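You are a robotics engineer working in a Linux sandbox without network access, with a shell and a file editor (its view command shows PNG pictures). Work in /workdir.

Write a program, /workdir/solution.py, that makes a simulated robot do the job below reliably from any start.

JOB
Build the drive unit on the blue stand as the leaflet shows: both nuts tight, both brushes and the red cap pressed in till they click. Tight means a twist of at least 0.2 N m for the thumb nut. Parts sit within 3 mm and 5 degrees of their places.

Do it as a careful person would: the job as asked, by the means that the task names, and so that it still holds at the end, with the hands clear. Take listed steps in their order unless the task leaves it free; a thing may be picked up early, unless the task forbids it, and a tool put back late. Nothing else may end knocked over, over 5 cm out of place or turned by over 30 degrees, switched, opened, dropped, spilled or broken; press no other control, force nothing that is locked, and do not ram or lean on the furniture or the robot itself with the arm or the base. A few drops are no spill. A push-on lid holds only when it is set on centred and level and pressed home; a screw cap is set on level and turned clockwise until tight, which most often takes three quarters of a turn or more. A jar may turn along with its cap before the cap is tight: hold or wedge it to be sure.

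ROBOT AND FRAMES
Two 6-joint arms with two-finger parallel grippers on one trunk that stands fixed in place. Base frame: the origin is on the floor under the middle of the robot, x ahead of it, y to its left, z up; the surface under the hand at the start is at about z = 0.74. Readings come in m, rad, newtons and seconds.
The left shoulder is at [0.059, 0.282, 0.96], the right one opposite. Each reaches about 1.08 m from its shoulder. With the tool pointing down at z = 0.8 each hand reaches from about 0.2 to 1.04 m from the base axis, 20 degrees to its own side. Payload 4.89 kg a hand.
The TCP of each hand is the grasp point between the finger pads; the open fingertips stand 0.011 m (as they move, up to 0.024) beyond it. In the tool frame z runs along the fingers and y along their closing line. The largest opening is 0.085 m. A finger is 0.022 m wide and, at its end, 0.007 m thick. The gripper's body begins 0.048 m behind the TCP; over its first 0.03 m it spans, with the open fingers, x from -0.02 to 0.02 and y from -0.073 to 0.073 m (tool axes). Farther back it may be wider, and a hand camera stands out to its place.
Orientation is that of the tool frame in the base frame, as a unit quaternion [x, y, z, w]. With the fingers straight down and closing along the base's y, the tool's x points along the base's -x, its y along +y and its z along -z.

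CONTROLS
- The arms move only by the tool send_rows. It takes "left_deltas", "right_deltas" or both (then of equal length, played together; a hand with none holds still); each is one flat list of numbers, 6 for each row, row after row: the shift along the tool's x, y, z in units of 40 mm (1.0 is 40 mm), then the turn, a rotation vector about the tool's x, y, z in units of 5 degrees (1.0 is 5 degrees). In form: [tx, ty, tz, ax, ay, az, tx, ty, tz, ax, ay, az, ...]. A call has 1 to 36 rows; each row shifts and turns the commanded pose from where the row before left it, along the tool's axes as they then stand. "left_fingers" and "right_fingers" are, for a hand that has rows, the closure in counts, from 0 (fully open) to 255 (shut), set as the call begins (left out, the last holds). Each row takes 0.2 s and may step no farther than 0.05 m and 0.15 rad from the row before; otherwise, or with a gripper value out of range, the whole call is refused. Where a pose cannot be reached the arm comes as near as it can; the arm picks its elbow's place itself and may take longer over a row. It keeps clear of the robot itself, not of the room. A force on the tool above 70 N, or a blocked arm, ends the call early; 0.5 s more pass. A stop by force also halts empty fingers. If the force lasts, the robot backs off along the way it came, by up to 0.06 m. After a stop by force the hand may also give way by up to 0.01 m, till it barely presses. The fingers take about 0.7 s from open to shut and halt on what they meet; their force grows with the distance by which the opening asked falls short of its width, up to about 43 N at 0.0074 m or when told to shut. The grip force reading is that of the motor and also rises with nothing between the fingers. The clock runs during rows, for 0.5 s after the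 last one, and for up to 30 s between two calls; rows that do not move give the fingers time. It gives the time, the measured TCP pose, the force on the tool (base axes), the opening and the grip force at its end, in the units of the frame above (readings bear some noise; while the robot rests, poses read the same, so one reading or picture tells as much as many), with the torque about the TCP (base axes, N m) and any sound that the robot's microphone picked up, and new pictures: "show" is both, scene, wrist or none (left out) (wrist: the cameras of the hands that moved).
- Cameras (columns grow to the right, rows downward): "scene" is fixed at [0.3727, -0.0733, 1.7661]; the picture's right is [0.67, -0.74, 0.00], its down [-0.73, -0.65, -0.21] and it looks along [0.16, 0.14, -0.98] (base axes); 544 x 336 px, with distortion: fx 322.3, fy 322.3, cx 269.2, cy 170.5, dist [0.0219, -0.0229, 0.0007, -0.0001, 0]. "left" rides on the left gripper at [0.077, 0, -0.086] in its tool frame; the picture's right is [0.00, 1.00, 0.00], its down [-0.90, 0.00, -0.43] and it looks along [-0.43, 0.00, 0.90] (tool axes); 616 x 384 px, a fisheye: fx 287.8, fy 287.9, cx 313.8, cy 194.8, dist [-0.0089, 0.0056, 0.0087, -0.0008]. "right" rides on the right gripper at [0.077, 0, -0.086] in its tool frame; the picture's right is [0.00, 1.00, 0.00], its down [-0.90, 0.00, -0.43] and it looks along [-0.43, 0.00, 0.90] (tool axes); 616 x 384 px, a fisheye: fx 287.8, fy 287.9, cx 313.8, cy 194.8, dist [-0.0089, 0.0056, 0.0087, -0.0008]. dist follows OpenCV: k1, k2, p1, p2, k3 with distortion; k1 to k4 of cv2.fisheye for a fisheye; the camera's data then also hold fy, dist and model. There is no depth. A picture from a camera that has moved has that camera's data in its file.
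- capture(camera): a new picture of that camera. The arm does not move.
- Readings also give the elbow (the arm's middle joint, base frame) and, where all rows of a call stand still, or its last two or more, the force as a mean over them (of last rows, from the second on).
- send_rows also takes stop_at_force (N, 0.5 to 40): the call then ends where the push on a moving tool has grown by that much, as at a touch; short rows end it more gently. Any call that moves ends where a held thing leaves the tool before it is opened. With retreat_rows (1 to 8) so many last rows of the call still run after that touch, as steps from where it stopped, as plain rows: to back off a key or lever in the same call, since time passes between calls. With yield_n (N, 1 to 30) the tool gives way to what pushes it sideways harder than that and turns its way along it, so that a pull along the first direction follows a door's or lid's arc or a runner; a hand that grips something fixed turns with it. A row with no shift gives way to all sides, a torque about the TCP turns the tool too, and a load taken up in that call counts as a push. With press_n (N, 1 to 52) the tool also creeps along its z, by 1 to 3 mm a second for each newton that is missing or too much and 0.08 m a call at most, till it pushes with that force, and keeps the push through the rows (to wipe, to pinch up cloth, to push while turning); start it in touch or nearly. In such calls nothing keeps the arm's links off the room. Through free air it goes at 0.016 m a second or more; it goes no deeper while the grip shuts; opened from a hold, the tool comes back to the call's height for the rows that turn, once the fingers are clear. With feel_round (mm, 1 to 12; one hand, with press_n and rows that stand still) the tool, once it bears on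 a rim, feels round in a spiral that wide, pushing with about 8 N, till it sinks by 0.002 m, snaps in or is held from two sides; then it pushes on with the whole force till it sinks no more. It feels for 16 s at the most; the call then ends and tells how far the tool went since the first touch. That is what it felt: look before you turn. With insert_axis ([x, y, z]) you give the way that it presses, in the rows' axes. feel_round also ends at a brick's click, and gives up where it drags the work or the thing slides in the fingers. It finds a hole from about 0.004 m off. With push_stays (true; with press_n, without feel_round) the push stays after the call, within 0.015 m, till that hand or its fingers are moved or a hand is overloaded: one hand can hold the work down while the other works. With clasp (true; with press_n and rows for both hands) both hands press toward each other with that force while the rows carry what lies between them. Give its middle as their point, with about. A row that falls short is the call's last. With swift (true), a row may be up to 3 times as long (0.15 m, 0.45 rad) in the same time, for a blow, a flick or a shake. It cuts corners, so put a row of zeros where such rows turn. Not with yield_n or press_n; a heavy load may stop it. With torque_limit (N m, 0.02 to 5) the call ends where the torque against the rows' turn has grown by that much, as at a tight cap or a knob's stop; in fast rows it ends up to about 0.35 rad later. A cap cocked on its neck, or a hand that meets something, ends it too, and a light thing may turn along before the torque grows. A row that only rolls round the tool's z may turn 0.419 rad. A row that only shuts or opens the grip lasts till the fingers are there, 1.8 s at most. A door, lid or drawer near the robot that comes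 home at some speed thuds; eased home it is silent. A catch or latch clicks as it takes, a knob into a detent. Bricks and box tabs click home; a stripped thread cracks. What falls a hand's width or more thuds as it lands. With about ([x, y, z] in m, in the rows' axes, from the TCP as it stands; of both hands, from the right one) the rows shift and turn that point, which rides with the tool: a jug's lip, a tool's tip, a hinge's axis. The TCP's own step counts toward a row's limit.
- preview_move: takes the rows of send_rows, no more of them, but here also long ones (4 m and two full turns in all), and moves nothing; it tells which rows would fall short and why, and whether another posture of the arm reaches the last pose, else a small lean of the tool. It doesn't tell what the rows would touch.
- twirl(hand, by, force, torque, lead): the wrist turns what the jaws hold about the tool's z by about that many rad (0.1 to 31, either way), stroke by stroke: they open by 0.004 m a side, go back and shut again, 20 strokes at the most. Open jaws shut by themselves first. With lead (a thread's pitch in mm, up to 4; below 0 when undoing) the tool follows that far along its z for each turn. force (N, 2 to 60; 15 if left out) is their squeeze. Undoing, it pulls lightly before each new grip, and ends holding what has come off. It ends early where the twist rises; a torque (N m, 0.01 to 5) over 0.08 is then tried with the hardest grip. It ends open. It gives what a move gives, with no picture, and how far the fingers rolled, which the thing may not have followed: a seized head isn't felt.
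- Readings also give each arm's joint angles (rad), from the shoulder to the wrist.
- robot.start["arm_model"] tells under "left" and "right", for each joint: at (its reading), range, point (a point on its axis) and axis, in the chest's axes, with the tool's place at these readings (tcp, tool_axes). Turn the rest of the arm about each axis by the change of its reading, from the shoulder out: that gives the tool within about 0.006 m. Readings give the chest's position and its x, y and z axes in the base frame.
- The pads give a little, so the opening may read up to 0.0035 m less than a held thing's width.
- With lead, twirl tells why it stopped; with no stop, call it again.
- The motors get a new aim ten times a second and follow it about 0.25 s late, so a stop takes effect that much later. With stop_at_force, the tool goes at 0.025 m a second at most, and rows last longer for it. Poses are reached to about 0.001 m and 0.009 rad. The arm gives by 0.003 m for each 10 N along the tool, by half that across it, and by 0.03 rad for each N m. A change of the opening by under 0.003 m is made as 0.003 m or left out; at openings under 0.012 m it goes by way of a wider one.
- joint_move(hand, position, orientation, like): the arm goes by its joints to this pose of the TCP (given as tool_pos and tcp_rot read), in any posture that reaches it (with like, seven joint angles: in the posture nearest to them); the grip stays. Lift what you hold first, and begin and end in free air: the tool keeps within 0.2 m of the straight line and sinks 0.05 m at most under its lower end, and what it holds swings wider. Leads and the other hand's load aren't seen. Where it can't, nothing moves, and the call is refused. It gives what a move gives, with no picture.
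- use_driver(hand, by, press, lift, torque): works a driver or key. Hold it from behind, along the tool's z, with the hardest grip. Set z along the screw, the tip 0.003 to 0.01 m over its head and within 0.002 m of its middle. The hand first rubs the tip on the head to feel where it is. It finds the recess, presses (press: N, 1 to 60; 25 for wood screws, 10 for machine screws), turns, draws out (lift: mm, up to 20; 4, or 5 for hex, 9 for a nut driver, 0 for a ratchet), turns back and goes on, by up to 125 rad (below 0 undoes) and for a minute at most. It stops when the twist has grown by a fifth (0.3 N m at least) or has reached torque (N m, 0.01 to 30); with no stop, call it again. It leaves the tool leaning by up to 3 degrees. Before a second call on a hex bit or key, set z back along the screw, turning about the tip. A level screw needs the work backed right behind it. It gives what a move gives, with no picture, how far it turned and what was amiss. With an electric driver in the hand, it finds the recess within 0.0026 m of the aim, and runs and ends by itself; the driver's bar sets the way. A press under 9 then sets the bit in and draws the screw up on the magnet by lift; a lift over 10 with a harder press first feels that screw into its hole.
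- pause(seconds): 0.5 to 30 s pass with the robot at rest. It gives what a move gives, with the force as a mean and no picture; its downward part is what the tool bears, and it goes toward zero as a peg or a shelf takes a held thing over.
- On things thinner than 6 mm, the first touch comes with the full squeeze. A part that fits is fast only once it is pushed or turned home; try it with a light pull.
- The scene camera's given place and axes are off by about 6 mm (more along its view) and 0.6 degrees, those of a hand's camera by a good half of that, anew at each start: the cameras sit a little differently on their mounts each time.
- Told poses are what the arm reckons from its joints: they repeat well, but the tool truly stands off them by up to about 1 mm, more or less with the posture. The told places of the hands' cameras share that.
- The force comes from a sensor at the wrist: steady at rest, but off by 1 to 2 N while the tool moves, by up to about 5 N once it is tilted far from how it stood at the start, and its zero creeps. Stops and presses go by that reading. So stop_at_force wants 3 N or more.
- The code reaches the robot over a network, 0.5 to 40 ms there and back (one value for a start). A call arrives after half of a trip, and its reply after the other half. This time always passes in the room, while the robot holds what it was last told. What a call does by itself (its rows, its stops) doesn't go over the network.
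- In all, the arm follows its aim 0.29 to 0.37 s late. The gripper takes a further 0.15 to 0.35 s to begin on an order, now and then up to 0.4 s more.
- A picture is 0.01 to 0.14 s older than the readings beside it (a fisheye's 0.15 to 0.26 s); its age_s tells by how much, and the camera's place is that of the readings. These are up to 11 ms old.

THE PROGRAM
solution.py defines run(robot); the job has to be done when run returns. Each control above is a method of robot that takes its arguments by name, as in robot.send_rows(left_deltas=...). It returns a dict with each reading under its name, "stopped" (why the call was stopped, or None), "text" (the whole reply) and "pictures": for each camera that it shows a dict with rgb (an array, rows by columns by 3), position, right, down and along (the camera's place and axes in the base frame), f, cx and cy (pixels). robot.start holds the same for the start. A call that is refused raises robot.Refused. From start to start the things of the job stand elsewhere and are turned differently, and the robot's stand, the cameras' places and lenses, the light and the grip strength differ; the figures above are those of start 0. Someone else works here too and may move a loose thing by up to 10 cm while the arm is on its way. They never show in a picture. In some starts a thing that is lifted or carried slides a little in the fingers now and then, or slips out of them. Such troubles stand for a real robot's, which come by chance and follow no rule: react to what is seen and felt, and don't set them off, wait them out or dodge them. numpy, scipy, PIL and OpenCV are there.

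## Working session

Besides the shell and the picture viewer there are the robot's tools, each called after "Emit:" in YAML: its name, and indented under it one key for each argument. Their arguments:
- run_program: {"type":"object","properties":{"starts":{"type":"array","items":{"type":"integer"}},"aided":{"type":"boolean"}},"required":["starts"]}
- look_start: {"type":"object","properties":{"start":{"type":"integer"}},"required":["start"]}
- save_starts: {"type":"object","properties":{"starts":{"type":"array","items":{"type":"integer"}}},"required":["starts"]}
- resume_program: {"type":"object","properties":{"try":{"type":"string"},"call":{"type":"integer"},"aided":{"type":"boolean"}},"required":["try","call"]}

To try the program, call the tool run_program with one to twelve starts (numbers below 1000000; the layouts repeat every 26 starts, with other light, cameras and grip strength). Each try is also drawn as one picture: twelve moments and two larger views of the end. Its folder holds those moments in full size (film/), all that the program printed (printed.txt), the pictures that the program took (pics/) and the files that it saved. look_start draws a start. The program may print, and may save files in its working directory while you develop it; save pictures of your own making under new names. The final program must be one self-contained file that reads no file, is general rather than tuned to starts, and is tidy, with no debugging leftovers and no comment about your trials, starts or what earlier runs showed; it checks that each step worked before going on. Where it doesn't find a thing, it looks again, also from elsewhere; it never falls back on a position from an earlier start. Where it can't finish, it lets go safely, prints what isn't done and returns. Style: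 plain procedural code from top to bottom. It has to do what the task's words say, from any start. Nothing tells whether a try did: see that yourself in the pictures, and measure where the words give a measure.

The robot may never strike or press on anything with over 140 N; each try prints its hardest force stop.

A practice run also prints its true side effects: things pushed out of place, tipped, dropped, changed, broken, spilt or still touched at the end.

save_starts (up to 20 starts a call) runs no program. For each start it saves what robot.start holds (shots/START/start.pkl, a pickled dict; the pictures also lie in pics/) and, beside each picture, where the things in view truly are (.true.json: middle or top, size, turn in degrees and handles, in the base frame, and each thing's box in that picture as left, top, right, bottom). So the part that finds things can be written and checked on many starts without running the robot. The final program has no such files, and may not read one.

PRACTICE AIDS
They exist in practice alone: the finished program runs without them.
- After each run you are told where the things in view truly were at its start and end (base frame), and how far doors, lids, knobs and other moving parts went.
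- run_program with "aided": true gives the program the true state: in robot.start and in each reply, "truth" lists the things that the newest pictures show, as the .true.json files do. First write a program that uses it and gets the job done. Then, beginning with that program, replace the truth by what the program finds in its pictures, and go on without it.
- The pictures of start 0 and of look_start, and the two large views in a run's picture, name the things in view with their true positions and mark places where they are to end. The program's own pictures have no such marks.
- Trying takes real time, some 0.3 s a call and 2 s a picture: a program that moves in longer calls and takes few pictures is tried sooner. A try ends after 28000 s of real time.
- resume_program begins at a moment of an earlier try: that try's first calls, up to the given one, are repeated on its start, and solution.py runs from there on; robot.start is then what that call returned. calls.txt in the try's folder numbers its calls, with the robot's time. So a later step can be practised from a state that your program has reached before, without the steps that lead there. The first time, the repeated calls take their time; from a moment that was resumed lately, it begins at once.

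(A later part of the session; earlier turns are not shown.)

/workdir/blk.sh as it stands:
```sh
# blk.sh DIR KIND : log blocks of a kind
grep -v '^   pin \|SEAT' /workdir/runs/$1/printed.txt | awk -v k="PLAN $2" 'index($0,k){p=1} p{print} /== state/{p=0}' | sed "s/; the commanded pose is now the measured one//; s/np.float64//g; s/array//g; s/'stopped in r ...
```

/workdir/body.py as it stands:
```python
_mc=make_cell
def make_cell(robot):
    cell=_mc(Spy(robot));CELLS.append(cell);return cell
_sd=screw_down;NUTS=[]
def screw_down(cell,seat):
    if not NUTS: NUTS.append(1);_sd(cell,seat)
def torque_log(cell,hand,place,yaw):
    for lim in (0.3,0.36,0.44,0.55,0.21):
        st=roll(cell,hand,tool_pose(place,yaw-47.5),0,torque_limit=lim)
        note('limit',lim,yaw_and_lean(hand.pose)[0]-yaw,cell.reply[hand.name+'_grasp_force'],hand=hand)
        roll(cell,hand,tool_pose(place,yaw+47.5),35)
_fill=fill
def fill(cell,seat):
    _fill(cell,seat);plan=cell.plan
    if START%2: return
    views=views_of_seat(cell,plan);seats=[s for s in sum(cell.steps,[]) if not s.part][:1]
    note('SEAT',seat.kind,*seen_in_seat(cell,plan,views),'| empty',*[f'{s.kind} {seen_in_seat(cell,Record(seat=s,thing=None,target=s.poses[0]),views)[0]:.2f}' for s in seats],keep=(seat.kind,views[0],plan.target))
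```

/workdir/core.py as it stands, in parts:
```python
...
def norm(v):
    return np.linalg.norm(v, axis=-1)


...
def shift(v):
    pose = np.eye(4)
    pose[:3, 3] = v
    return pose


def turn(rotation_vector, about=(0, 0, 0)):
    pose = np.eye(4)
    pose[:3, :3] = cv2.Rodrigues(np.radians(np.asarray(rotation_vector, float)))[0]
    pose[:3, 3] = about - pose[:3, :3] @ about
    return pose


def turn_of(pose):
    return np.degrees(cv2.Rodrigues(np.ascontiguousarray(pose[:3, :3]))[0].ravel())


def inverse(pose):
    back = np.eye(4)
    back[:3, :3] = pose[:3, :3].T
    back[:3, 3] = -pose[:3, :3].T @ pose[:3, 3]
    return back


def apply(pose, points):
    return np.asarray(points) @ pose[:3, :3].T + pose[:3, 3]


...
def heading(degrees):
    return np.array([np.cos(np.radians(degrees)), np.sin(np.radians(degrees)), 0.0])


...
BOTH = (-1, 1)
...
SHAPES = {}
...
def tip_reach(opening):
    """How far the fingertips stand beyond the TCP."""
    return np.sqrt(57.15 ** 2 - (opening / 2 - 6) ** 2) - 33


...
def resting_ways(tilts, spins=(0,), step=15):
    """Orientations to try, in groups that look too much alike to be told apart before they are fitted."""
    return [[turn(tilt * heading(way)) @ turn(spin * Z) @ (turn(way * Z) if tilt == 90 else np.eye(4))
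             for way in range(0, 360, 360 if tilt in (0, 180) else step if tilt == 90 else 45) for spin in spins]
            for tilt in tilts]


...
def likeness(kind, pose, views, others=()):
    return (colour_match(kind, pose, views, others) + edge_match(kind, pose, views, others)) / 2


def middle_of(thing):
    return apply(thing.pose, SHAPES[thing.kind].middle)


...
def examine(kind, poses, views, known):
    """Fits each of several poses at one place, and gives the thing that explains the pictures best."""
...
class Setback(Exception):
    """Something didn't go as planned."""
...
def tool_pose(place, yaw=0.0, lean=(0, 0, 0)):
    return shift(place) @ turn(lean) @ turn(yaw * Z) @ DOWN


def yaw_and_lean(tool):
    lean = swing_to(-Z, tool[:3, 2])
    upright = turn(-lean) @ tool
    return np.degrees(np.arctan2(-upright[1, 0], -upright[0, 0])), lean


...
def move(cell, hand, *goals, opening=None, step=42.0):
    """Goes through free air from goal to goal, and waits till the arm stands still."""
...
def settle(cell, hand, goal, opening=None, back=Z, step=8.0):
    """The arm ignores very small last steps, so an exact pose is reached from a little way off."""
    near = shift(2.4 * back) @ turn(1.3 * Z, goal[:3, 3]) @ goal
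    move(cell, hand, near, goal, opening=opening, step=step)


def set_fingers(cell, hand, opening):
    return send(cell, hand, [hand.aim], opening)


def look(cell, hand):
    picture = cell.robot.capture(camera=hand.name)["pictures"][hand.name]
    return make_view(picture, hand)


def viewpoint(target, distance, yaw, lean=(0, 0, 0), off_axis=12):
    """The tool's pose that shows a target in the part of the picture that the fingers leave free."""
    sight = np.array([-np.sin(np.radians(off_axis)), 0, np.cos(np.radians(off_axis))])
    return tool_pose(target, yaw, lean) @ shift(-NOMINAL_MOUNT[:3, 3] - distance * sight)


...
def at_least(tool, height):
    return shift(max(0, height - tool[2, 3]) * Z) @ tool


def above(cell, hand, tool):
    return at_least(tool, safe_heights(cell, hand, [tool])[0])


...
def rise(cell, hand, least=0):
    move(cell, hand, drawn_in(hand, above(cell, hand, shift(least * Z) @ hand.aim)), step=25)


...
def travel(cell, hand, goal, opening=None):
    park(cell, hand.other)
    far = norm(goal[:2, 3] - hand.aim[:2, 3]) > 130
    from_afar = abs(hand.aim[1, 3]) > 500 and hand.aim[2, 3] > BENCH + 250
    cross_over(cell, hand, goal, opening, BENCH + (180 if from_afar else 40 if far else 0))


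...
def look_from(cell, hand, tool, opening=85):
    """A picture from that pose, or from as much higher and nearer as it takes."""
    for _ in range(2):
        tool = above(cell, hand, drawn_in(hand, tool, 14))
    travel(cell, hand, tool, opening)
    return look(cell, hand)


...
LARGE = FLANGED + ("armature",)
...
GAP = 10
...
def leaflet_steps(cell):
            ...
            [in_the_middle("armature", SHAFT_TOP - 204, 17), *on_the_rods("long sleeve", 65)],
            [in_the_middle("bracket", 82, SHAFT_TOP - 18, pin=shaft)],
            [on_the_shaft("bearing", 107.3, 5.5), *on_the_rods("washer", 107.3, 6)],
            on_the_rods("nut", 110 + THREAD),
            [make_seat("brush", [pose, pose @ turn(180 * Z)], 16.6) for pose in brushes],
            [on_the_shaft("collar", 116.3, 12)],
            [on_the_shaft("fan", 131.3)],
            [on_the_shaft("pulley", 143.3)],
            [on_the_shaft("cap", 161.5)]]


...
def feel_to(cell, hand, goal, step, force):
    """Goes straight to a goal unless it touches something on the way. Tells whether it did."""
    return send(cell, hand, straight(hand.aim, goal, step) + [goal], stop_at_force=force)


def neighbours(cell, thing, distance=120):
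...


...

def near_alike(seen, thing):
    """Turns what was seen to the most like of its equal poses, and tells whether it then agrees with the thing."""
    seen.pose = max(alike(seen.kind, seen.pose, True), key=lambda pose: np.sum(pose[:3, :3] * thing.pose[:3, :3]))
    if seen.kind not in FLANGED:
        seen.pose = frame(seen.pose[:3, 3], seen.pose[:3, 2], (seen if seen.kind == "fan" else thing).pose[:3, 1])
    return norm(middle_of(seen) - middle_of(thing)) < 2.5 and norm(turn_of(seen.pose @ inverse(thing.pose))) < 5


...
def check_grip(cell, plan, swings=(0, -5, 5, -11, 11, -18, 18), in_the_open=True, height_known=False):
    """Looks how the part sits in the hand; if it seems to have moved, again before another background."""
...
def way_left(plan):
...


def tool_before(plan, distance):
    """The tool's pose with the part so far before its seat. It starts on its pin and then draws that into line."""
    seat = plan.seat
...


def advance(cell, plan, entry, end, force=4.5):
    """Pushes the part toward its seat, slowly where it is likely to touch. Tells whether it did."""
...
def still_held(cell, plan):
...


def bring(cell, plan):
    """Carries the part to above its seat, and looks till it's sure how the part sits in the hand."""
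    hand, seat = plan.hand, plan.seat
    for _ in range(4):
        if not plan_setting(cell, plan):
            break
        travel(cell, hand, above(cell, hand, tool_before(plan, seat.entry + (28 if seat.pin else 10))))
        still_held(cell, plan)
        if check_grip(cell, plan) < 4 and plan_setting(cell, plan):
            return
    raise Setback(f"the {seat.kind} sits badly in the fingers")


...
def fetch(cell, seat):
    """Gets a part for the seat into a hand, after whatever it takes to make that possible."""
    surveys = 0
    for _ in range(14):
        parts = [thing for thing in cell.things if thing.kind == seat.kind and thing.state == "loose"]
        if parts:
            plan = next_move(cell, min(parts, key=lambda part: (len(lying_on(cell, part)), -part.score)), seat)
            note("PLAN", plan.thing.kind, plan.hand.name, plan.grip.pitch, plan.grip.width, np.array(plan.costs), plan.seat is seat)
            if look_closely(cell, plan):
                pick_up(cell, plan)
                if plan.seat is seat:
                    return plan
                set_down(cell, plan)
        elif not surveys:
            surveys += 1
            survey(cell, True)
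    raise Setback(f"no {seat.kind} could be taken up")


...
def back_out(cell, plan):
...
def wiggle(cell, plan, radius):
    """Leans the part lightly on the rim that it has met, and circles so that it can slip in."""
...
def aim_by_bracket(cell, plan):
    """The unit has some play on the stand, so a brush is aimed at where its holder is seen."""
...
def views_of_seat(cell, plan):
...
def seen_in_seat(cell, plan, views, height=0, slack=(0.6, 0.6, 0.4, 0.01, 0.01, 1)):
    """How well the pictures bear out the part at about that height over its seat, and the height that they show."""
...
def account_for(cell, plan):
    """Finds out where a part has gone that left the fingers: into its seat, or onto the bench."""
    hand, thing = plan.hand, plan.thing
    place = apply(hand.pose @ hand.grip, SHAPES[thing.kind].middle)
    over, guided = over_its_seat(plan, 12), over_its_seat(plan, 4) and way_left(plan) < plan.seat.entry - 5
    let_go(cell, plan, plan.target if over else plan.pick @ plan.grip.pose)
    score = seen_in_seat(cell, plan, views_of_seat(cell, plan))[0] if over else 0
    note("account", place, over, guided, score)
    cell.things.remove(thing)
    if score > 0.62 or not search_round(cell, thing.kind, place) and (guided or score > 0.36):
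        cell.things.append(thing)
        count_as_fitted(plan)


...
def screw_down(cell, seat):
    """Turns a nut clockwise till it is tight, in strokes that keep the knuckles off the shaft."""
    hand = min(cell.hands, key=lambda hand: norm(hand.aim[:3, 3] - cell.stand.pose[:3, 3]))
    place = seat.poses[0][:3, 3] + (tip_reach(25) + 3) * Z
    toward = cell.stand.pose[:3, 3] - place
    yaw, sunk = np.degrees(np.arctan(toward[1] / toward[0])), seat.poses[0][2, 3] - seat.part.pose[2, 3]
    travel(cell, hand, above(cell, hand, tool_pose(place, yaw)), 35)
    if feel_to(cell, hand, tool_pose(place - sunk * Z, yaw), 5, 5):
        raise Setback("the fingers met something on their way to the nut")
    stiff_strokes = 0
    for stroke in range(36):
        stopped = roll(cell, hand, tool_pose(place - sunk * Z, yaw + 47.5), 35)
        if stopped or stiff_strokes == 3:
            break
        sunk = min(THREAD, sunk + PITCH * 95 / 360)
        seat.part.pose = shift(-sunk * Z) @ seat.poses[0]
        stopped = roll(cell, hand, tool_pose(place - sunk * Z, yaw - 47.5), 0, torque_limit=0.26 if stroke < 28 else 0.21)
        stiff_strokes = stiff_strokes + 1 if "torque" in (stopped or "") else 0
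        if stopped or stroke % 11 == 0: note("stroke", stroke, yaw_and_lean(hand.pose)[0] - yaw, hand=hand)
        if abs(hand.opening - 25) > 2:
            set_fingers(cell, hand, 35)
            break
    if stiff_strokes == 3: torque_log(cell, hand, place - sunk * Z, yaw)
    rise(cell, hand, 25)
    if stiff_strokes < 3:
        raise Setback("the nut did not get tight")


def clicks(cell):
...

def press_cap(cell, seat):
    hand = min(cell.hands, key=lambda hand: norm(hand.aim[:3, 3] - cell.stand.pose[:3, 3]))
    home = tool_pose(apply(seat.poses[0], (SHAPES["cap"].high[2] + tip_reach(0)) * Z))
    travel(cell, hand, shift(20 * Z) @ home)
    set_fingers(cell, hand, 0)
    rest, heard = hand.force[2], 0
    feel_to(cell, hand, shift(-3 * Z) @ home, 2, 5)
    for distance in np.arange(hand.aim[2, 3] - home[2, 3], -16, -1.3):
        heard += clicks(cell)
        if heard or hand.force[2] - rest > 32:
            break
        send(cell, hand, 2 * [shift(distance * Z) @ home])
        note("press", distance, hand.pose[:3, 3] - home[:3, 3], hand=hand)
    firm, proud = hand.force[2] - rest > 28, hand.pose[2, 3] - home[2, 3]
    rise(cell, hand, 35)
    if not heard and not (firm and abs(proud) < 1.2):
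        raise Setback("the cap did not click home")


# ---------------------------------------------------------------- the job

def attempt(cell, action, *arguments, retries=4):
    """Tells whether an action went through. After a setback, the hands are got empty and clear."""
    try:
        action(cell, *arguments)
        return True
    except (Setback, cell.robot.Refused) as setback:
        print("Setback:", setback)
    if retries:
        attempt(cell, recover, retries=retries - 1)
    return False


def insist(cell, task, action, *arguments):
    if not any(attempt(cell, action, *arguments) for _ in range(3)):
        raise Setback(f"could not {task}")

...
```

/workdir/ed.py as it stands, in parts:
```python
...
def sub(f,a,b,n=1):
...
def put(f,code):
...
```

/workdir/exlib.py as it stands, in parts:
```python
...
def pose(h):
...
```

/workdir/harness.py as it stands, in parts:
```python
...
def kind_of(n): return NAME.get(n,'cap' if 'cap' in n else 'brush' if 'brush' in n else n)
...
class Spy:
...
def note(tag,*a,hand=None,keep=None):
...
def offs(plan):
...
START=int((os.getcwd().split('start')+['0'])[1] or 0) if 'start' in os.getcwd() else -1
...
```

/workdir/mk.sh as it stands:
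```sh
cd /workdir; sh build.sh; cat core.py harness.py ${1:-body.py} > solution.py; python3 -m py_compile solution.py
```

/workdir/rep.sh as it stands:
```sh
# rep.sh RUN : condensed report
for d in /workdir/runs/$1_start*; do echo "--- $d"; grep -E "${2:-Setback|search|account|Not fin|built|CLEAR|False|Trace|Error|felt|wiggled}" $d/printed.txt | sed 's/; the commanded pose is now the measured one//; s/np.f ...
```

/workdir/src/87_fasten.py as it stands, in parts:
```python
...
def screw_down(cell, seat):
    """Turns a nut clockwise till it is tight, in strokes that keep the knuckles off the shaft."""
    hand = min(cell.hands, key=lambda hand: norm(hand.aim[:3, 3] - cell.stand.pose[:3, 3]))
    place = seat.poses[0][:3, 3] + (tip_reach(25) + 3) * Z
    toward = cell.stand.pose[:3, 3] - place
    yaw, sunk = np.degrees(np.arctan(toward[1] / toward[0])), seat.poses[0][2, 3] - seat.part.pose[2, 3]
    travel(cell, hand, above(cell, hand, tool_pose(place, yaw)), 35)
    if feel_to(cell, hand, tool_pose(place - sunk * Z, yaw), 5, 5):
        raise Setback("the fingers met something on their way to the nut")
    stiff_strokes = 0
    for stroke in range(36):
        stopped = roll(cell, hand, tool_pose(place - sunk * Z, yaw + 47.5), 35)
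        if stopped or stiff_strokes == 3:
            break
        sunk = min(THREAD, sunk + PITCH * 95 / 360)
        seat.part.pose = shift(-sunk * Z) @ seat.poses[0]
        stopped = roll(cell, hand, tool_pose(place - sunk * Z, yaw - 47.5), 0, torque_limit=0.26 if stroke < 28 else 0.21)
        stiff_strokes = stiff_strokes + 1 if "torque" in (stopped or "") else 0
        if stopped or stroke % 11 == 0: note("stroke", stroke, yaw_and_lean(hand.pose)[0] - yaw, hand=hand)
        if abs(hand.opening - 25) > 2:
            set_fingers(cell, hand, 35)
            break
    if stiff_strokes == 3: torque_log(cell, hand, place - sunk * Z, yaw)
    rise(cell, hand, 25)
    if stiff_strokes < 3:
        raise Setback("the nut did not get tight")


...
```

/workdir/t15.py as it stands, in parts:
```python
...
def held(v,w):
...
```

```bash
cd /workdir && sh blk.sh 027_start38 short;  sh blk.sh 027_start38 long; sh blk.sh 027_start38 nut | grep -v 'stroke\|limit'; sh blk.sh 027_start38 collar; grep -c . runs/027_start38/printed.txt; grep '== state' runs/027_start38/printed.txt | cut -c1-90 | sed 's/array//; s/== state//' | head -12
```

```text
 PLAN short sleeve left 30 12.70 [1.49 1.03 2.57] True
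 closely [0.05 0.15 0. ] 0.77 0.33 #12
 grasp F[ 0.8 -0.1 2.1] Tz0.02 o12.9 
 inhand [-0.05 -0.26 -0.03] [-0. 0. -0.] -1 0.60 0.60 #13
 before [ 0.28 0.94 120.15]
 advanced [ 1.28 0.34 -0.25] 0.00 F[ 0.7 -0.8 2.5] Tz-0.02 o12.9 [F]
== state 164: short sleeve (([ 1.02, 0.48, -0.5 ]), 0) 688s cpu99 clock349
 PLAN short sleeve left -30 12.70 [1.49 1.02 2.58] True
 closely [-0.13 0.39 0. ] 0.86 0.81 #18
 grasp F[-2. -0.5 -1.7] Tz-0.01 o12.9 
 inhand [-0.23 0.05 -0.46] [ 0.05 -2.24 0.02] -11 0.76 0.69 #19
 before [ 1.67 0.23 120.45]
 advanced [ 1.87 0.03 116.55] 0.00 F[-1.6 0.1 -2.1] Tz-0.04 o12.9 [F]
 inhand [ 0.51 0.05 -0.27] [ 0.02 1.16 -0.01] -7 0.75 0.75 #20
 before [ 1.39 -0.08 119.67]
 advanced [ 1.39 -0.09 117.27] 0.00 F[-2.2 -0.7 -2.3] Tz0.01 o12.9 [F]
 felt [ 0.19 0.42 37.87] F[-1.3 0. -1.7] Tz-0.01 o12.9 [' [-0.0008, 0.0003, -0.0792]']
 inhand [-0.02 0.01 -0.19] [ 0.01 -2.22 0.02] -11 0.75 0.75 #21
 before [-0.23 0.33 40.77]
 advanced [-0.14 0.33 31.94] 0.00 F[-0.8 -0.4 -3. ] Tz-0.01 o12.9 [F]
 inhand [ 0.01 -0.01 -0. ] [ 0. 0. -0.] -1 0.77 0.77 #22
 before [-0.24 0.28 35.47]
 advanced [-0.25 -0.08 29.24] 0.00 F[-1.8 -0.4 -3. ] Tz0.01 o12.9 [F]
 felt [-0.11 1.73 1.15] F[-1.6 -2.7 -0.5] Tz0.01 o12.9 [' [-0.0005, 0.002, -0.0002]', 'stopped in row 3 (left hand): it sank and b
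== state 197: short sleeve (([ 0.02, 1.26, -0.5 ]), 0) 856s cpu106 clock417
 PLAN long sleeve left 0 12.90 [0.79 0. 1.54] True
 closely [ 0.14 0.43 -0. ] 0.78 0.70 #34
 grasp F[-0.8 -0.9 0.7] Tz0.00 o12.9 
 inhand [0.02 0.01 0. ] [ 0. 0. -0.] -1 0.39 0.39 #35
 before [ 0.33 -0.07 63.4 ]
 advanced [ 0.03 -0.07 0.1 ] 0.00 F[0.1 0.2 1.1] Tz-0.01 o12.9 [F]
== state 279: long sleeve (([ 0.01, 0.48, -0.5 ]), 0) 1088s cpu124 clock561
 PLAN long sleeve left 0 12.90 [0.79 0. 1.54] True
 closely [0.04 0.04 0. ] 0.75 0.60 #43
 grasp F[-0.6 0.2 -0.2] Tz0.00 o12.9 
 inhand [-0.02 0.01 -0. ] [ 0. 0. -0.] -1 0.56 0.56 #44
 before [ 0.89 -0.29 63.6 ]
 advanced [ 0.09 -0.19 -0.3 ] 0.00 F[-0.8 0.2 1.1] Tz-0.01 o12.9 [F]
== state 301: long sleeve (([ 0.01, 0.26, -0.5 ]), 0) 1146s cpu126 clock598
 PLAN nut left 0 25 [1. 0. 0.] True
 closely [0.07 0.51 0. ] 0.77 0.49 #77
 grasp F[-1.2 -0.8 0.3] Tz0.00 o24.8 
 inhand [-0.03 0.1 -0. ] [ 0. -0. 0.] -1 0.40 0.40 #78
 before [ 0.59 -0.05 12.4 ]
 advanced [ 0.39 0.15 -0.3 ] 0.00 F[-0.8 -0.9 1.1] Tz0.00 o24.8 [F]
== state 413: nut (([-120.99, 364.49, -156.8 ]), 180) 1488s cpu146 clock795
 PLAN nut left -135 25 [2.4 1.58 1.72] False
 closely [ 0.08 0.14 -0. ] 0.86 0.79 #85
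 grasp F[1.9 0.2 4.3] Tz0.17 o24.8 
 inhand [-0.28 0.12 -0.3 ] [-0.47 1.24 -0.58] -8 0.81 0.74 #86
 down [0.02 0.38 1.2 ] F[ 0.6 -0.4 3.1] Tz-0.02 o24.8 [F]
 PLAN nut left -60 25 [1.5 1.15 2.08] True
 closely [0.1 0.7 0. ] 0.62 0.58 #87
 PLAN nut left -60 25 [1.5 1.18 2.08] True
 closely [-1.42 0.89 -0. ] 0.57 0.49 #88
 PLAN nut left -60 25 [1.5 1.16 2.08] True
 closely [ 1.41 -0.87 0. ] 0.63 0.60 #89
 PLAN nut left -60 25 [1.5 1.17 2.08] True
 closely [-0.76 0.29 -0. ] 0.59 0.51 #90
 PLAN nut left -60 25 [1.5 1.16 2.08] True
 closely [ 0.8 -0.28 0. ] 0.64 0.61 #91
 PLAN nut left -60 25 [1.5 1.18 2.08] True
 closely [-1.27 0.5 0. ] 0.57 0.49 #92
 PLAN nut left -60 25 [1.5 1.16 2.08] True
 closely [ 1.24 -0.72 -0. ] 0.62 0.60 #93
 PLAN nut left -60 25 [1.5 1.18 2.08] True
 closely [-1.24 0.44 0. ] 0.57 0.47 #94
 PLAN nut left -60 25 [1.5 1.16 2.08] True
 closely [ 1.09 -0.4 0. ] 0.63 0.59 #95
 PLAN nut left -60 25 [1.5 1.18 2.08] True
 closely [-1.15 0.53 -0. ] 0.58 0.49 #96
 PLAN nut left -60 25 [1.5 1.16 2.08] True
 closely [ 1.09 -0.51 -0. ] 0.62 0.57 #97
 PLAN nut left -60 25 [1.5 1.18 2.08] True
 closely [-0.8 0.61 -0. ] 0.58 0.49 #98
 PLAN nut left -60 25 [1.5 1.16 2.08] True
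 closely [ 0.6 -0.24 0. ] 0.59 0.49 #99
 grasp F[-1.6 -0.2 -1.2] Tz0.15 o25.1 
 inhand [ 0. -0.07 -0. ] [-0. -0. 0.] -1 0.68 0.68 #100
 before [ 1.38 0.84 13.34]
 advanced [ 1.46 0.61 10.46] 0.00 F[-3.3 0.2 -2.3] Tz0.37 o25.1 [F]
 inhand [ 1.95 0.16 -3.36] [0.04 4.21 0.14] -1 0.55 0.55 #101
 before [ 0.88 -0.14 11.04]
 advanced [ 1.02 -0.05 8.66] 0.00 F[-4. -0.3 -1.1] Tz0.46 o25.1 [F]
 felt [-2.47 3.63 -2.52] F[-6. 0.1 -1.8] Tz0.52 o24.4 [' [-0.0027, 0.0045, -0.0115]', 'stopped in row 3 (left hand): it sank and b
 stuck? 0.33 4.22 0.58 0.16 #102
== state 582: nut (([0.01, 1.26, 0.2 ]), 0) 2350s cpu194 clock1130
 PLAN collar left -45 17.80 [1.79 1.58 3.51] True
 closely [-0.18 0.49 -0. ] 0.82 0.69 #110
 grasp F[-0.5 0.6 2.6] Tz0.16 o17.5 
 inhand [-0.28 -0.01 1.2 ] [0.01 9.82 0.02] -8 0.67 0.60 #111
 inhand [-0.33 0. 1.5 ] [ 0. 12.11 0.02] -6 0.73 0.65 #112
 before [ 0.98 0.35 58.25]
 advanced [ 0.76 0.13 46.61] 7.83 F[-3.2 -0.2 -4.2] Tz-0.02 o17.5 [F]
 inhand [ 0.15 0.01 -0.1 ] [-0.01 -1.84 0.01] -12 0.72 0.71 #113
 before [ 1.24 0.47 50.07]
 advanced [ 0.64 0.59 47.07] 7.83 F[-3.1 0. -1.9] Tz-0.03 o17.5 [F]
 felt [ 2.13 1.65 39.21] F[-3.2 -1.3 -2.8] Tz0.10 o17.5 [' [0.0011, 0.0009, -0.0075]', 'stopped in row 3 (left hand): it sank and 
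 inhand [-0.76 0.01 -0.67] [-0.02 -1.38 0.02] -11 0.73 0.37 #114
 before [ 0.52 0.77 43.52]
 advanced [ 0.62 -0.03 7.22] 7.83 F[-3.6 0.2 -1.1] Tz-0.02 o17.5 
 stuck? 0.57 3.45 0.67 0.28 #115
== state 685: collar (([0.01, 0.38, 0.3 ]), 0) 2769s cpu210 clock1338
295
 116: shield (([ 0.01,  0.37, -0.  ]), 0) 527s cpu87 clock248
 141: bearing (([ 0.02,  0.37, -0.5 ]), 0) 605s cpu92 clock297
 164: short sleeve (([ 1.02,  0.48, -0.5 ]), 0) 688s cpu99 clock349
 197: short sleeve (([ 0.02,  1.26, -0.5 ]), 0) 856s cpu106 clock417
 219: field (([ 0.02, -0.63, -0.  ]), 0) 917s cpu109 clock455
 257: armature (([0.01, 0.37, 0.25]), 0) 1030s cpu122 clock526
 279: long sleeve (([ 0.01,  0.48, -0.5 ]), 0) 1088s cpu124 clock561
 301: long sleeve (([ 0.01,  0.26, -0.5 ]), 0) 1146s cpu126 clock598
 324: bracket (([0.01, 0.37, 0.2 ]), 0) 1225s cpu133 clock646
 346: bearing (([0.01, 0.38, 0.2 ]), 0) 1301s cpu139 clock688
 369: washer (([0.01, 0.49, 0.5 ]), 0) 1372s cpu142 clock728
 391: washer (([ 0.01, -0.74,  0.5 ]), 0) 1433s cpu143 clock762
```

```bash
cd /workdir && cat vv.py | head -30; grep -n ' pin ' runs/027_start45/printed.txt | sed -n '/#9[0-9]/p;/#10[0-9]/p'; python3 vv.py runs/027_start45 100 101 103 105 && cp view/a.png view/b.png; python3 vv.py runs/027_start38 87 88 89 99
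```

```text
from dims import *
import sys
build_shapes();VV=load_vv(sys.argv[1]);sel=sys.argv[2:]
ims=[]
for n,(k,tag,v,p) in enumerate(VV):
    if sel and not any(s in (k,tag,str(n),k+':'+tag) for s in sel): continue
    im=draw(unpack(v),[(k,p)],size=400,margin=22);cv2.putText(im,f'{n} {k} {tag}',(3,14),0,.5,(0,255,255),1);ims.append(im)
grid(ims,'view/a.png',cols=min(4,len(ims)) if len(ims)!=6 else 3)
183:   pin shaft's end [0.45 0.02] 0.83 #90
186:   pin rod's end [-0.01  0.78] 0.73 #91
187:   pin shaft's end [ 0.44 -0.11] 0.85 #92
204:   pin rod's end [0.3  0.94] 0.74 #95
205:   pin shaft's end [0.71 0.56] 0.84 #96
238:   pin rod's end [-0.09 -0.17] 0.59 #106
239:   pin shaft's end [-0.17  0.46] 0.50 #107
242:   pin rod's end [-0.39 -0.48] 0.68 #108
243:   pin shaft's end [-0.4  -0.86] 0.79 #109
```

View /workdir/view/b.png

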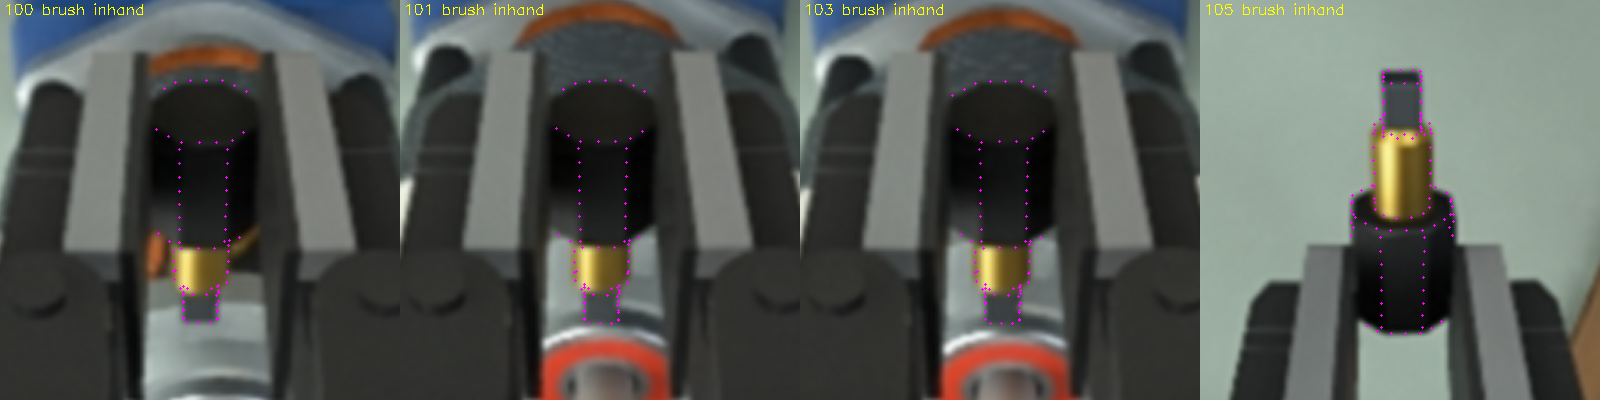

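View /workdir/view/a.png

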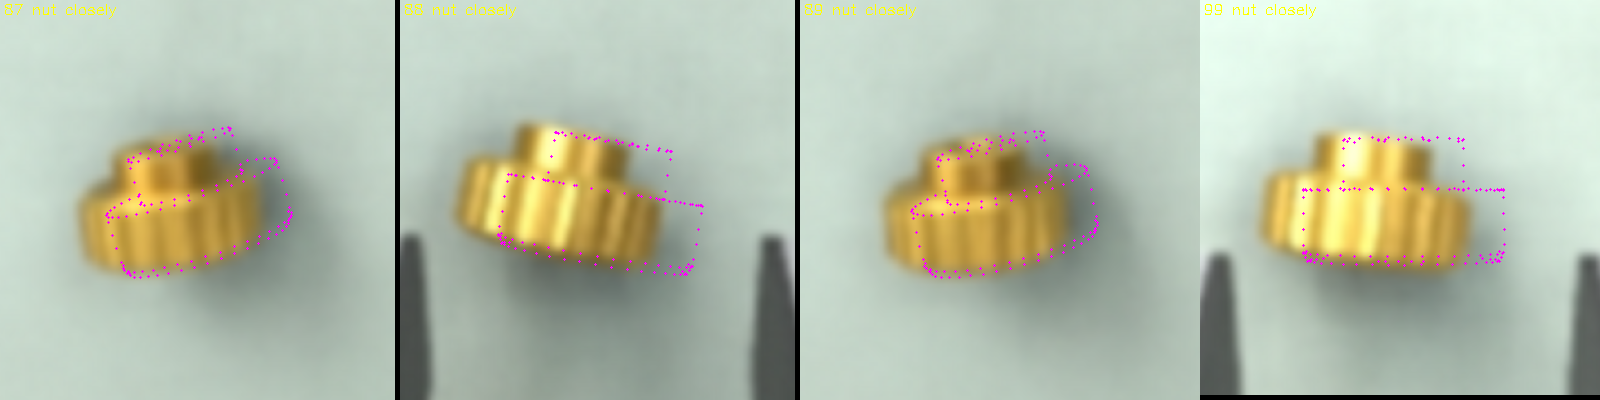

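```bash
cd /workdir
sh blk.sh 027_start38 armature | head -8; grep -A6 CLEAR runs/027_start39/printed.txt | cut -c1-100; grep -B1 'search arm' runs/027_start39/printed.txt | cut -c1-100
cat > e.py <<'EOF'
from ed import *
put(85,'''
def approach(cell, plan):
    """Takes the part to just before the way into its seat."""
    hand, seat = plan.hand, plan.seat
    if seat.kind == "brush":
        aim_by_bracket(cell, plan)
    near = tool_before(plan, seat.entry + 9)
    if norm(turn_of(near @ inverse(hand.aim))) > 8 or norm(near[:3, 3] - hand.aim[:3, 3]) > 30:
        travel(cell, hand, above(cell, hand, near))
        if feel_to(cell, hand, near, 5, 5):
            raise Setback(f"the {seat.kind} met something on its way")
        if seat.kind in LARGE:
            check_grip(cell, plan, in_the_open=False)
    settle(cell, hand, tool_before(plan, seat.entry + 3), back=seat.out)
    note("before", offs(plan))


def aim_again(cell, plan):
    """After a touch, looks how the part sits in the hand now, and lines it up a little way back."""
    hand, seat = plan.hand, plan.seat
    on_the_rim = seat.pin and seat.kind not in LARGE and -3.5 < way_left(plan) - seat.entry < 6
    if on_the_rim:
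        hand.grip = shift((seat.entry - 0.5 - way_left(plan)) * seat.out @ hand.pose[:3, :3]) @ hand.grip
    if check_grip(cell, plan, in_the_open=False, height_known=on_the_rim) > 8:
        raise Setback(f"the {seat.kind} has turned in the fingers")
    settle(cell, hand, tool_before(plan, way_left(plan) + 2.5), back=seat.out)


def insert(cell, plan):
    """Leads the part as far into its seat as the fingers can go. Tells whether it was felt to arrive."""
    hand, seat = plan.hand, plan.seat
    home = plan.drop + 0.8 if plan.drop > 3 else {"shield": 2.5, "armature": 4.8}.get(seat.kind, 3.8)
    end = 2 if seat.kind == "brush" else plan.drop - 1.5 if plan.drop else -5
    touches, deepest = 0, np.inf
    while touches < 6:
        touched = advance(cell, plan, min(seat.entry, deepest), end)
        note("advanced", offs(plan), plan.drop, hand=hand)
        if not touched or way_left(plan) <= home:
            return touched and abs(way_left(plan)) < 2.5
        touches = 1 if way_left(plan) < deepest - 4 else touches + 1
        deepest = min(deepest, way_left(plan))
        if seat.kind == "brush" and touches == 3:
            back_out(cell, plan)
            bring(cell, plan)
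            approach(cell, plan)
        elif seat.kind == "brush" or touches == 4:
            wiggle(cell, plan, 1 + 0.4 * touches)
        elif touches in (2, 5):
            send(cell, hand, 3 * [hand.aim], press_n=8, feel_round=touches + 1, insert_axis=list(-seat.out @ hand.aim[:3, :3]))
            note("felt", offs(plan), hand=hand)
            still_held(cell, plan)
            aim_again(cell, plan)
        else:
            aim_again(cell, plan)
    raise Setback(f"the {seat.kind} would not go in")
''')
sub(85,'''    bring(cell, plan)
    for _ in range(3):''','''    bring(cell, plan)
    approach(cell, plan)
    for _ in range(3):''')
sub(85,'''    score = seen_in_seat(cell, plan, views_of_seat(cell, plan))[0] if over else 0
''','''    score = seen_in_seat(cell, plan, views_of_seat(cell, plan))[0] + 0.14 * (thing.kind == "bearing") if over else 0
''')
sub(85,'score > 0.62 or not search_round(cell, thing.kind, place) and (guided or score > 0.36)','score > 0.58 or not search_round(cell, thing.kind, place) and (guided or score > 0.38)')
sub(78,'"cap", 161.5','"cap", 163')
put(87,'''
def press_cap(cell, seat):
    hand = hand_at_the_unit(cell)
    home = tool_pose(apply(seat.poses[0], (SHAPES["cap"].high[2] + tip_reach(0)) * Z))
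    travel(cell, hand, shift(20 * Z) @ home)
    set_fingers(cell, hand, 0)
    rest = hand.force[2]
    feel_to(cell, hand, shift(-4 * Z) @ home, 2, 5)
    heard = clicks(cell)
    for distance in np.arange(hand.aim[2, 3] - home[2, 3] - 1.5, -18, -1.5):
        send(cell, hand, 2 * [shift(distance * Z) @ home])
        note("press", distance, hand.pose[:3, 3] - home[:3, 3], hand=hand)
        heard += clicks(cell)
        if hand.force[2] - rest > (15 if heard else 30):
            break
    firm, proud = hand.force[2] - rest > 28, hand.pose[2, 3] - home[2, 3]
    rise(cell, hand, 40)
    if not heard and not (firm and abs(proud) < 2.5):
        raise Setback("the cap did not click home")


def hand_at_the_unit(cell):
    return min(cell.hands, key=lambda hand: norm(hand.aim[:3, 3] - cell.stand.pose[:3, 3]))


def press_and_turn(cell, hand, top, yaw, opening=18, limit=0.26, force=48):
    """Turns a nut by the fingertips pressed on its top. Tells whether the twist rose to that of a tight one."""
    start = tool_pose(top + (tip_reach(opening) + 5) * Z, yaw + 40)
    move(cell, hand, at_least(hand.aim, start[2, 3]), start, step=8)
    settle(cell, hand, start, opening)
    feel_to(cell, hand, shift(-9 * Z) @ start, 2, 5)
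    poses = [turn(-angle * Z, hand.aim[:3, 3]) @ hand.aim for angle in (0, 0, 0, 0, 0, 0, 20, 40, 60, 80)]
    stopped = send(cell, hand, poses, press_n=force, torque_limit=limit)
    note("pressturn", opening, limit, yaw_and_lean(hand.pose)[0] - yaw, hand.pose[:3, 3] - start[:3, 3], hand=hand)
    return "torque" in (stopped or "")
''')
sub(87,'''    hand = min(cell.hands, key=lambda hand: norm(hand.aim[:3, 3] - cell.stand.pose[:3, 3]))
    place''','''    hand = hand_at_the_unit(cell)
    place''')
put(80,'''
def seen_again(thing, views, known):
    """The thing as new pictures show it, if it has at most rolled a little or fallen over."""
    shape = SHAPES[thing.kind]
    seen = examine(thing.kind, [thing.pose], views, known)
    if seen.score < 0.8:
        moves = [distance * heading(way) for distance in (4, 8.5) for way in range(0, 360, 45)]
        seen = examine(thing.kind, [seen.pose] + [shift(way) @ thing.pose for way in moves], views, known)
    if seen.score < 0.8 and shape.radius < 17:
        ways = [way for ways in resting_ways([0, 90, 180], step=30) for way in ways]
        poses = [shift(middle_of(seen)) @ way @ shift(-shape.middle) for way in ways]
        seen = examine(thing.kind, [seen.pose] + poses, views, known)
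    return seen


def look_closely(cell, plan, leeway=1.0):
    """Looks at the thing from above and from just before the grasp. Tells whether the plan still holds."""
    hand, thing = plan.hand, plan.thing
    known = [other for other in cell.things if other is not thing]
    over = viewpoint(middle_of(thing), 180, yaw_and_lean(plan.pick)[0])
    views = [look_from(cell, hand, over @ shift(70 * side * Y), plan.grip.width + GAP) for side in BOTH]
    seen = seen_again(thing, views, known)
    if seen.score > 0.45 and near_alike(seen, thing, leeway):
        travel(cell, hand, plan.pick @ shift(-28 * Z))
        views.append(look(cell, hand))
        seen = examine(thing.kind, [seen.pose], views, known)
    last = likeness(thing.kind, seen.pose, views[-1:], neighbours(cell, thing))
    note("closely", middle_of(seen) - middle_of(thing), seen.score, last, keep=(thing.kind, views[-1], seen.pose))
    if seen.score < 0.5 or last < 0.3:
        cell.things.remove(thing)
        search_round(cell, thing.kind, middle_of(thing))
        return False
    holds = near_alike(seen, thing, leeway) and len(views) > 2
    plan.pick = seen.pose @ inverse(thing.pose) @ plan.pick
    thing.pose, thing.score = seen.pose, seen.score
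    return holds
''')
sub(80,'def near_alike(seen, thing):','def near_alike(seen, thing, leeway):')
sub(80,'< 2.5 and norm(turn_of(seen.pose @ inverse(thing.pose))) < 5','< 2.5 * leeway and norm(turn_of(seen.pose @ inverse(thing.pose))) < 5 * leeway')
sub(85,'''    for _ in range(14):
        parts''','''    for number in range(14):
        parts''')
sub(85,'''            if look_closely(cell, plan):
                pick_up''','''            if look_closely(cell, plan, 1 + 0.3 * (number % 4)):
                pick_up''')
EOF
python3 e.py
cat > chaos.py <<'EOF'
_mc=make_cell
def make_cell(robot):
    cell=_mc(Spy(robot));CELLS.append(cell);return cell
RNG=np.random.default_rng(START+1000);FUSE=[None];P_DROP=0.45;DROPPED=set()
_send=send
def send(cell,hand,poses,opening=None,**o):
    if hand.held and FUSE[0] is not None and not o:
        n=int(FUSE[0]/0.2)
        if n<len(poses)-1:
            FUSE[0]=None;st=_send(cell,hand,poses[:n],opening) if n>0 else None
            if st: return st
            _send(cell,hand,poses[max(n,0):max(n,0)+3],hand.opening+8);_send(cell,hand,[hand.aim],0)
            print('CHAOS drop',hand.held.kind,(hand.pose[:3,3]-cell.stand.pose[:3,3]).round())
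            return 'the held thing left the tool (chaos)'
        FUSE[0]-=0.2*len(poses)+0.5
    return _send(cell,hand,poses,opening,**o)
_pu=pick_up
def pick_up(cell,plan):
    FUSE[0]=RNG.uniform(0.6,4.2) if RNG.random()<P_DROP and id(plan.seat) not in DROPPED and plan.seat.entry else None
    DROPPED.add(id(plan.seat));_pu(cell,plan)
_sr=search_round
def search_round(cell,kind,place):
    r=_sr(cell,kind,place)
    print('   truth',kind,[((np.array(t['centre'])*1000).round(),t['tilt']) for t in cell.robot.truth or [] if kind_of(t['name'])==kind]);return r
_ds=do_step
def do_step(cell,step):
    try: _ds(cell,step)
    except Setback as e:
        print('STEP FAILED',e)
        if cell.steps.index(step)<5: raise
SCREW=set()
_sd=screw_down;NUTS=[]
def screw_down(cell,seat):
    if not NUTS and START in SCREW: NUTS.append(1);_sd(cell,seat)
EOF
cat chaos.py > body.py; cat >> body.py <<'EOF'
SCREW={45}
if START==45: P_DROP=0.15
def torque_log(cell,hand,place,yaw):
    top=place+(12-tip_reach(25))*Z
    rise(cell,hand,25)
    for op in (18,8):
        for lim in (0.26,0.34,0.45):
            if not press_and_turn(cell,hand,top,yaw,op,lim): break
EOF
sh mk.sh
```

```text
 PLAN armature left -75 23.60 [3.61 0.51 2.15] True
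 closely [0.52 0.06 1.16] 0.33 0.35 #28
 search armature [(([724., 374., 760.]), (0.73), 90)]
 PLAN armature left -75 23.60 [3.61 0.51 2.15] True
 closely [ 0.34 -0.07 0.09] 0.74 0.71 #29
 grasp F[ 0.5 -0.3 1.3] Tz-0.01 o23.8 
 inhand [-0.43 0.08 0.71] [ 0.03 -0. -0.13] -21 0.73 0.73 #30
 inhand [-0.01 -0. 0.02] [ 0. 0. -0.] -1 0.44 0.44 #31
   CLEAR armature
   closely [ 0.19  0.34 -0.31] 0.71 0.65 #0
   grasp  F[-1.1  1.2  0. ] Tz0.12 o39.3 
   inhand [-0.16 -0.16  0.55] [-0.    0.18  0.14] -12 0.71 0.70 #1
   down [ 0.1   0.45 -0.22] F[-0.3 -0.2 -2.2] Tz0.01 o39.3 ['stopped in row 7 ( FORCE']
   PLAN shield left 0 5.70 [0.65 0.01 0.15] True
   closely [ 0.09  0.22 -0.  ] 0.80 0.73 #2
   closely [-0.48 -0.36 -1.2 ] 0.36 0.37 #24
   search armature [(array([740., 417., 760.]), np.float64(0.72), 90)]
```

```bash
cd /workdir && sed -i 's/    if stiff_strokes == 3: torque_log/    torque_log/' src/87_fasten.py && sh mk.sh && free -m && cat > /tmp/m.py <<'EOF'
import resource,runpy,sys
sys.path.insert(0,'/workdir');sys.argv=['t12.py','18'];runpy.run_path('/workdir/t12.py');print(resource.getrusage(0).ru_maxrss/1024)
EOF
python3 /tmp/m.py; python3 t11.py 18
```

```text
               total        used        free      shared  buff/cache   available
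Mem:            3984         366        3395          13         454        3618
Swap:              0           0           0
18 51s [] [] ['cradle 0.59']
367.1953125
18 41s ASIDE(short sleeve) short sleeve r p-90 w13 lean0 c1.5/0.0; short sleeve l p75 w13 lean15 c0.5/4.7; short sleeve r p75 w13 lean15 c0.5/4.1
```

```bash
cd /workdir && (setsid nohup nice python3 t12.py $(seq 0 17) $(seq 19 25) > /tmp/t12.txt 2>&1 &)
```

```text
(no output)
```

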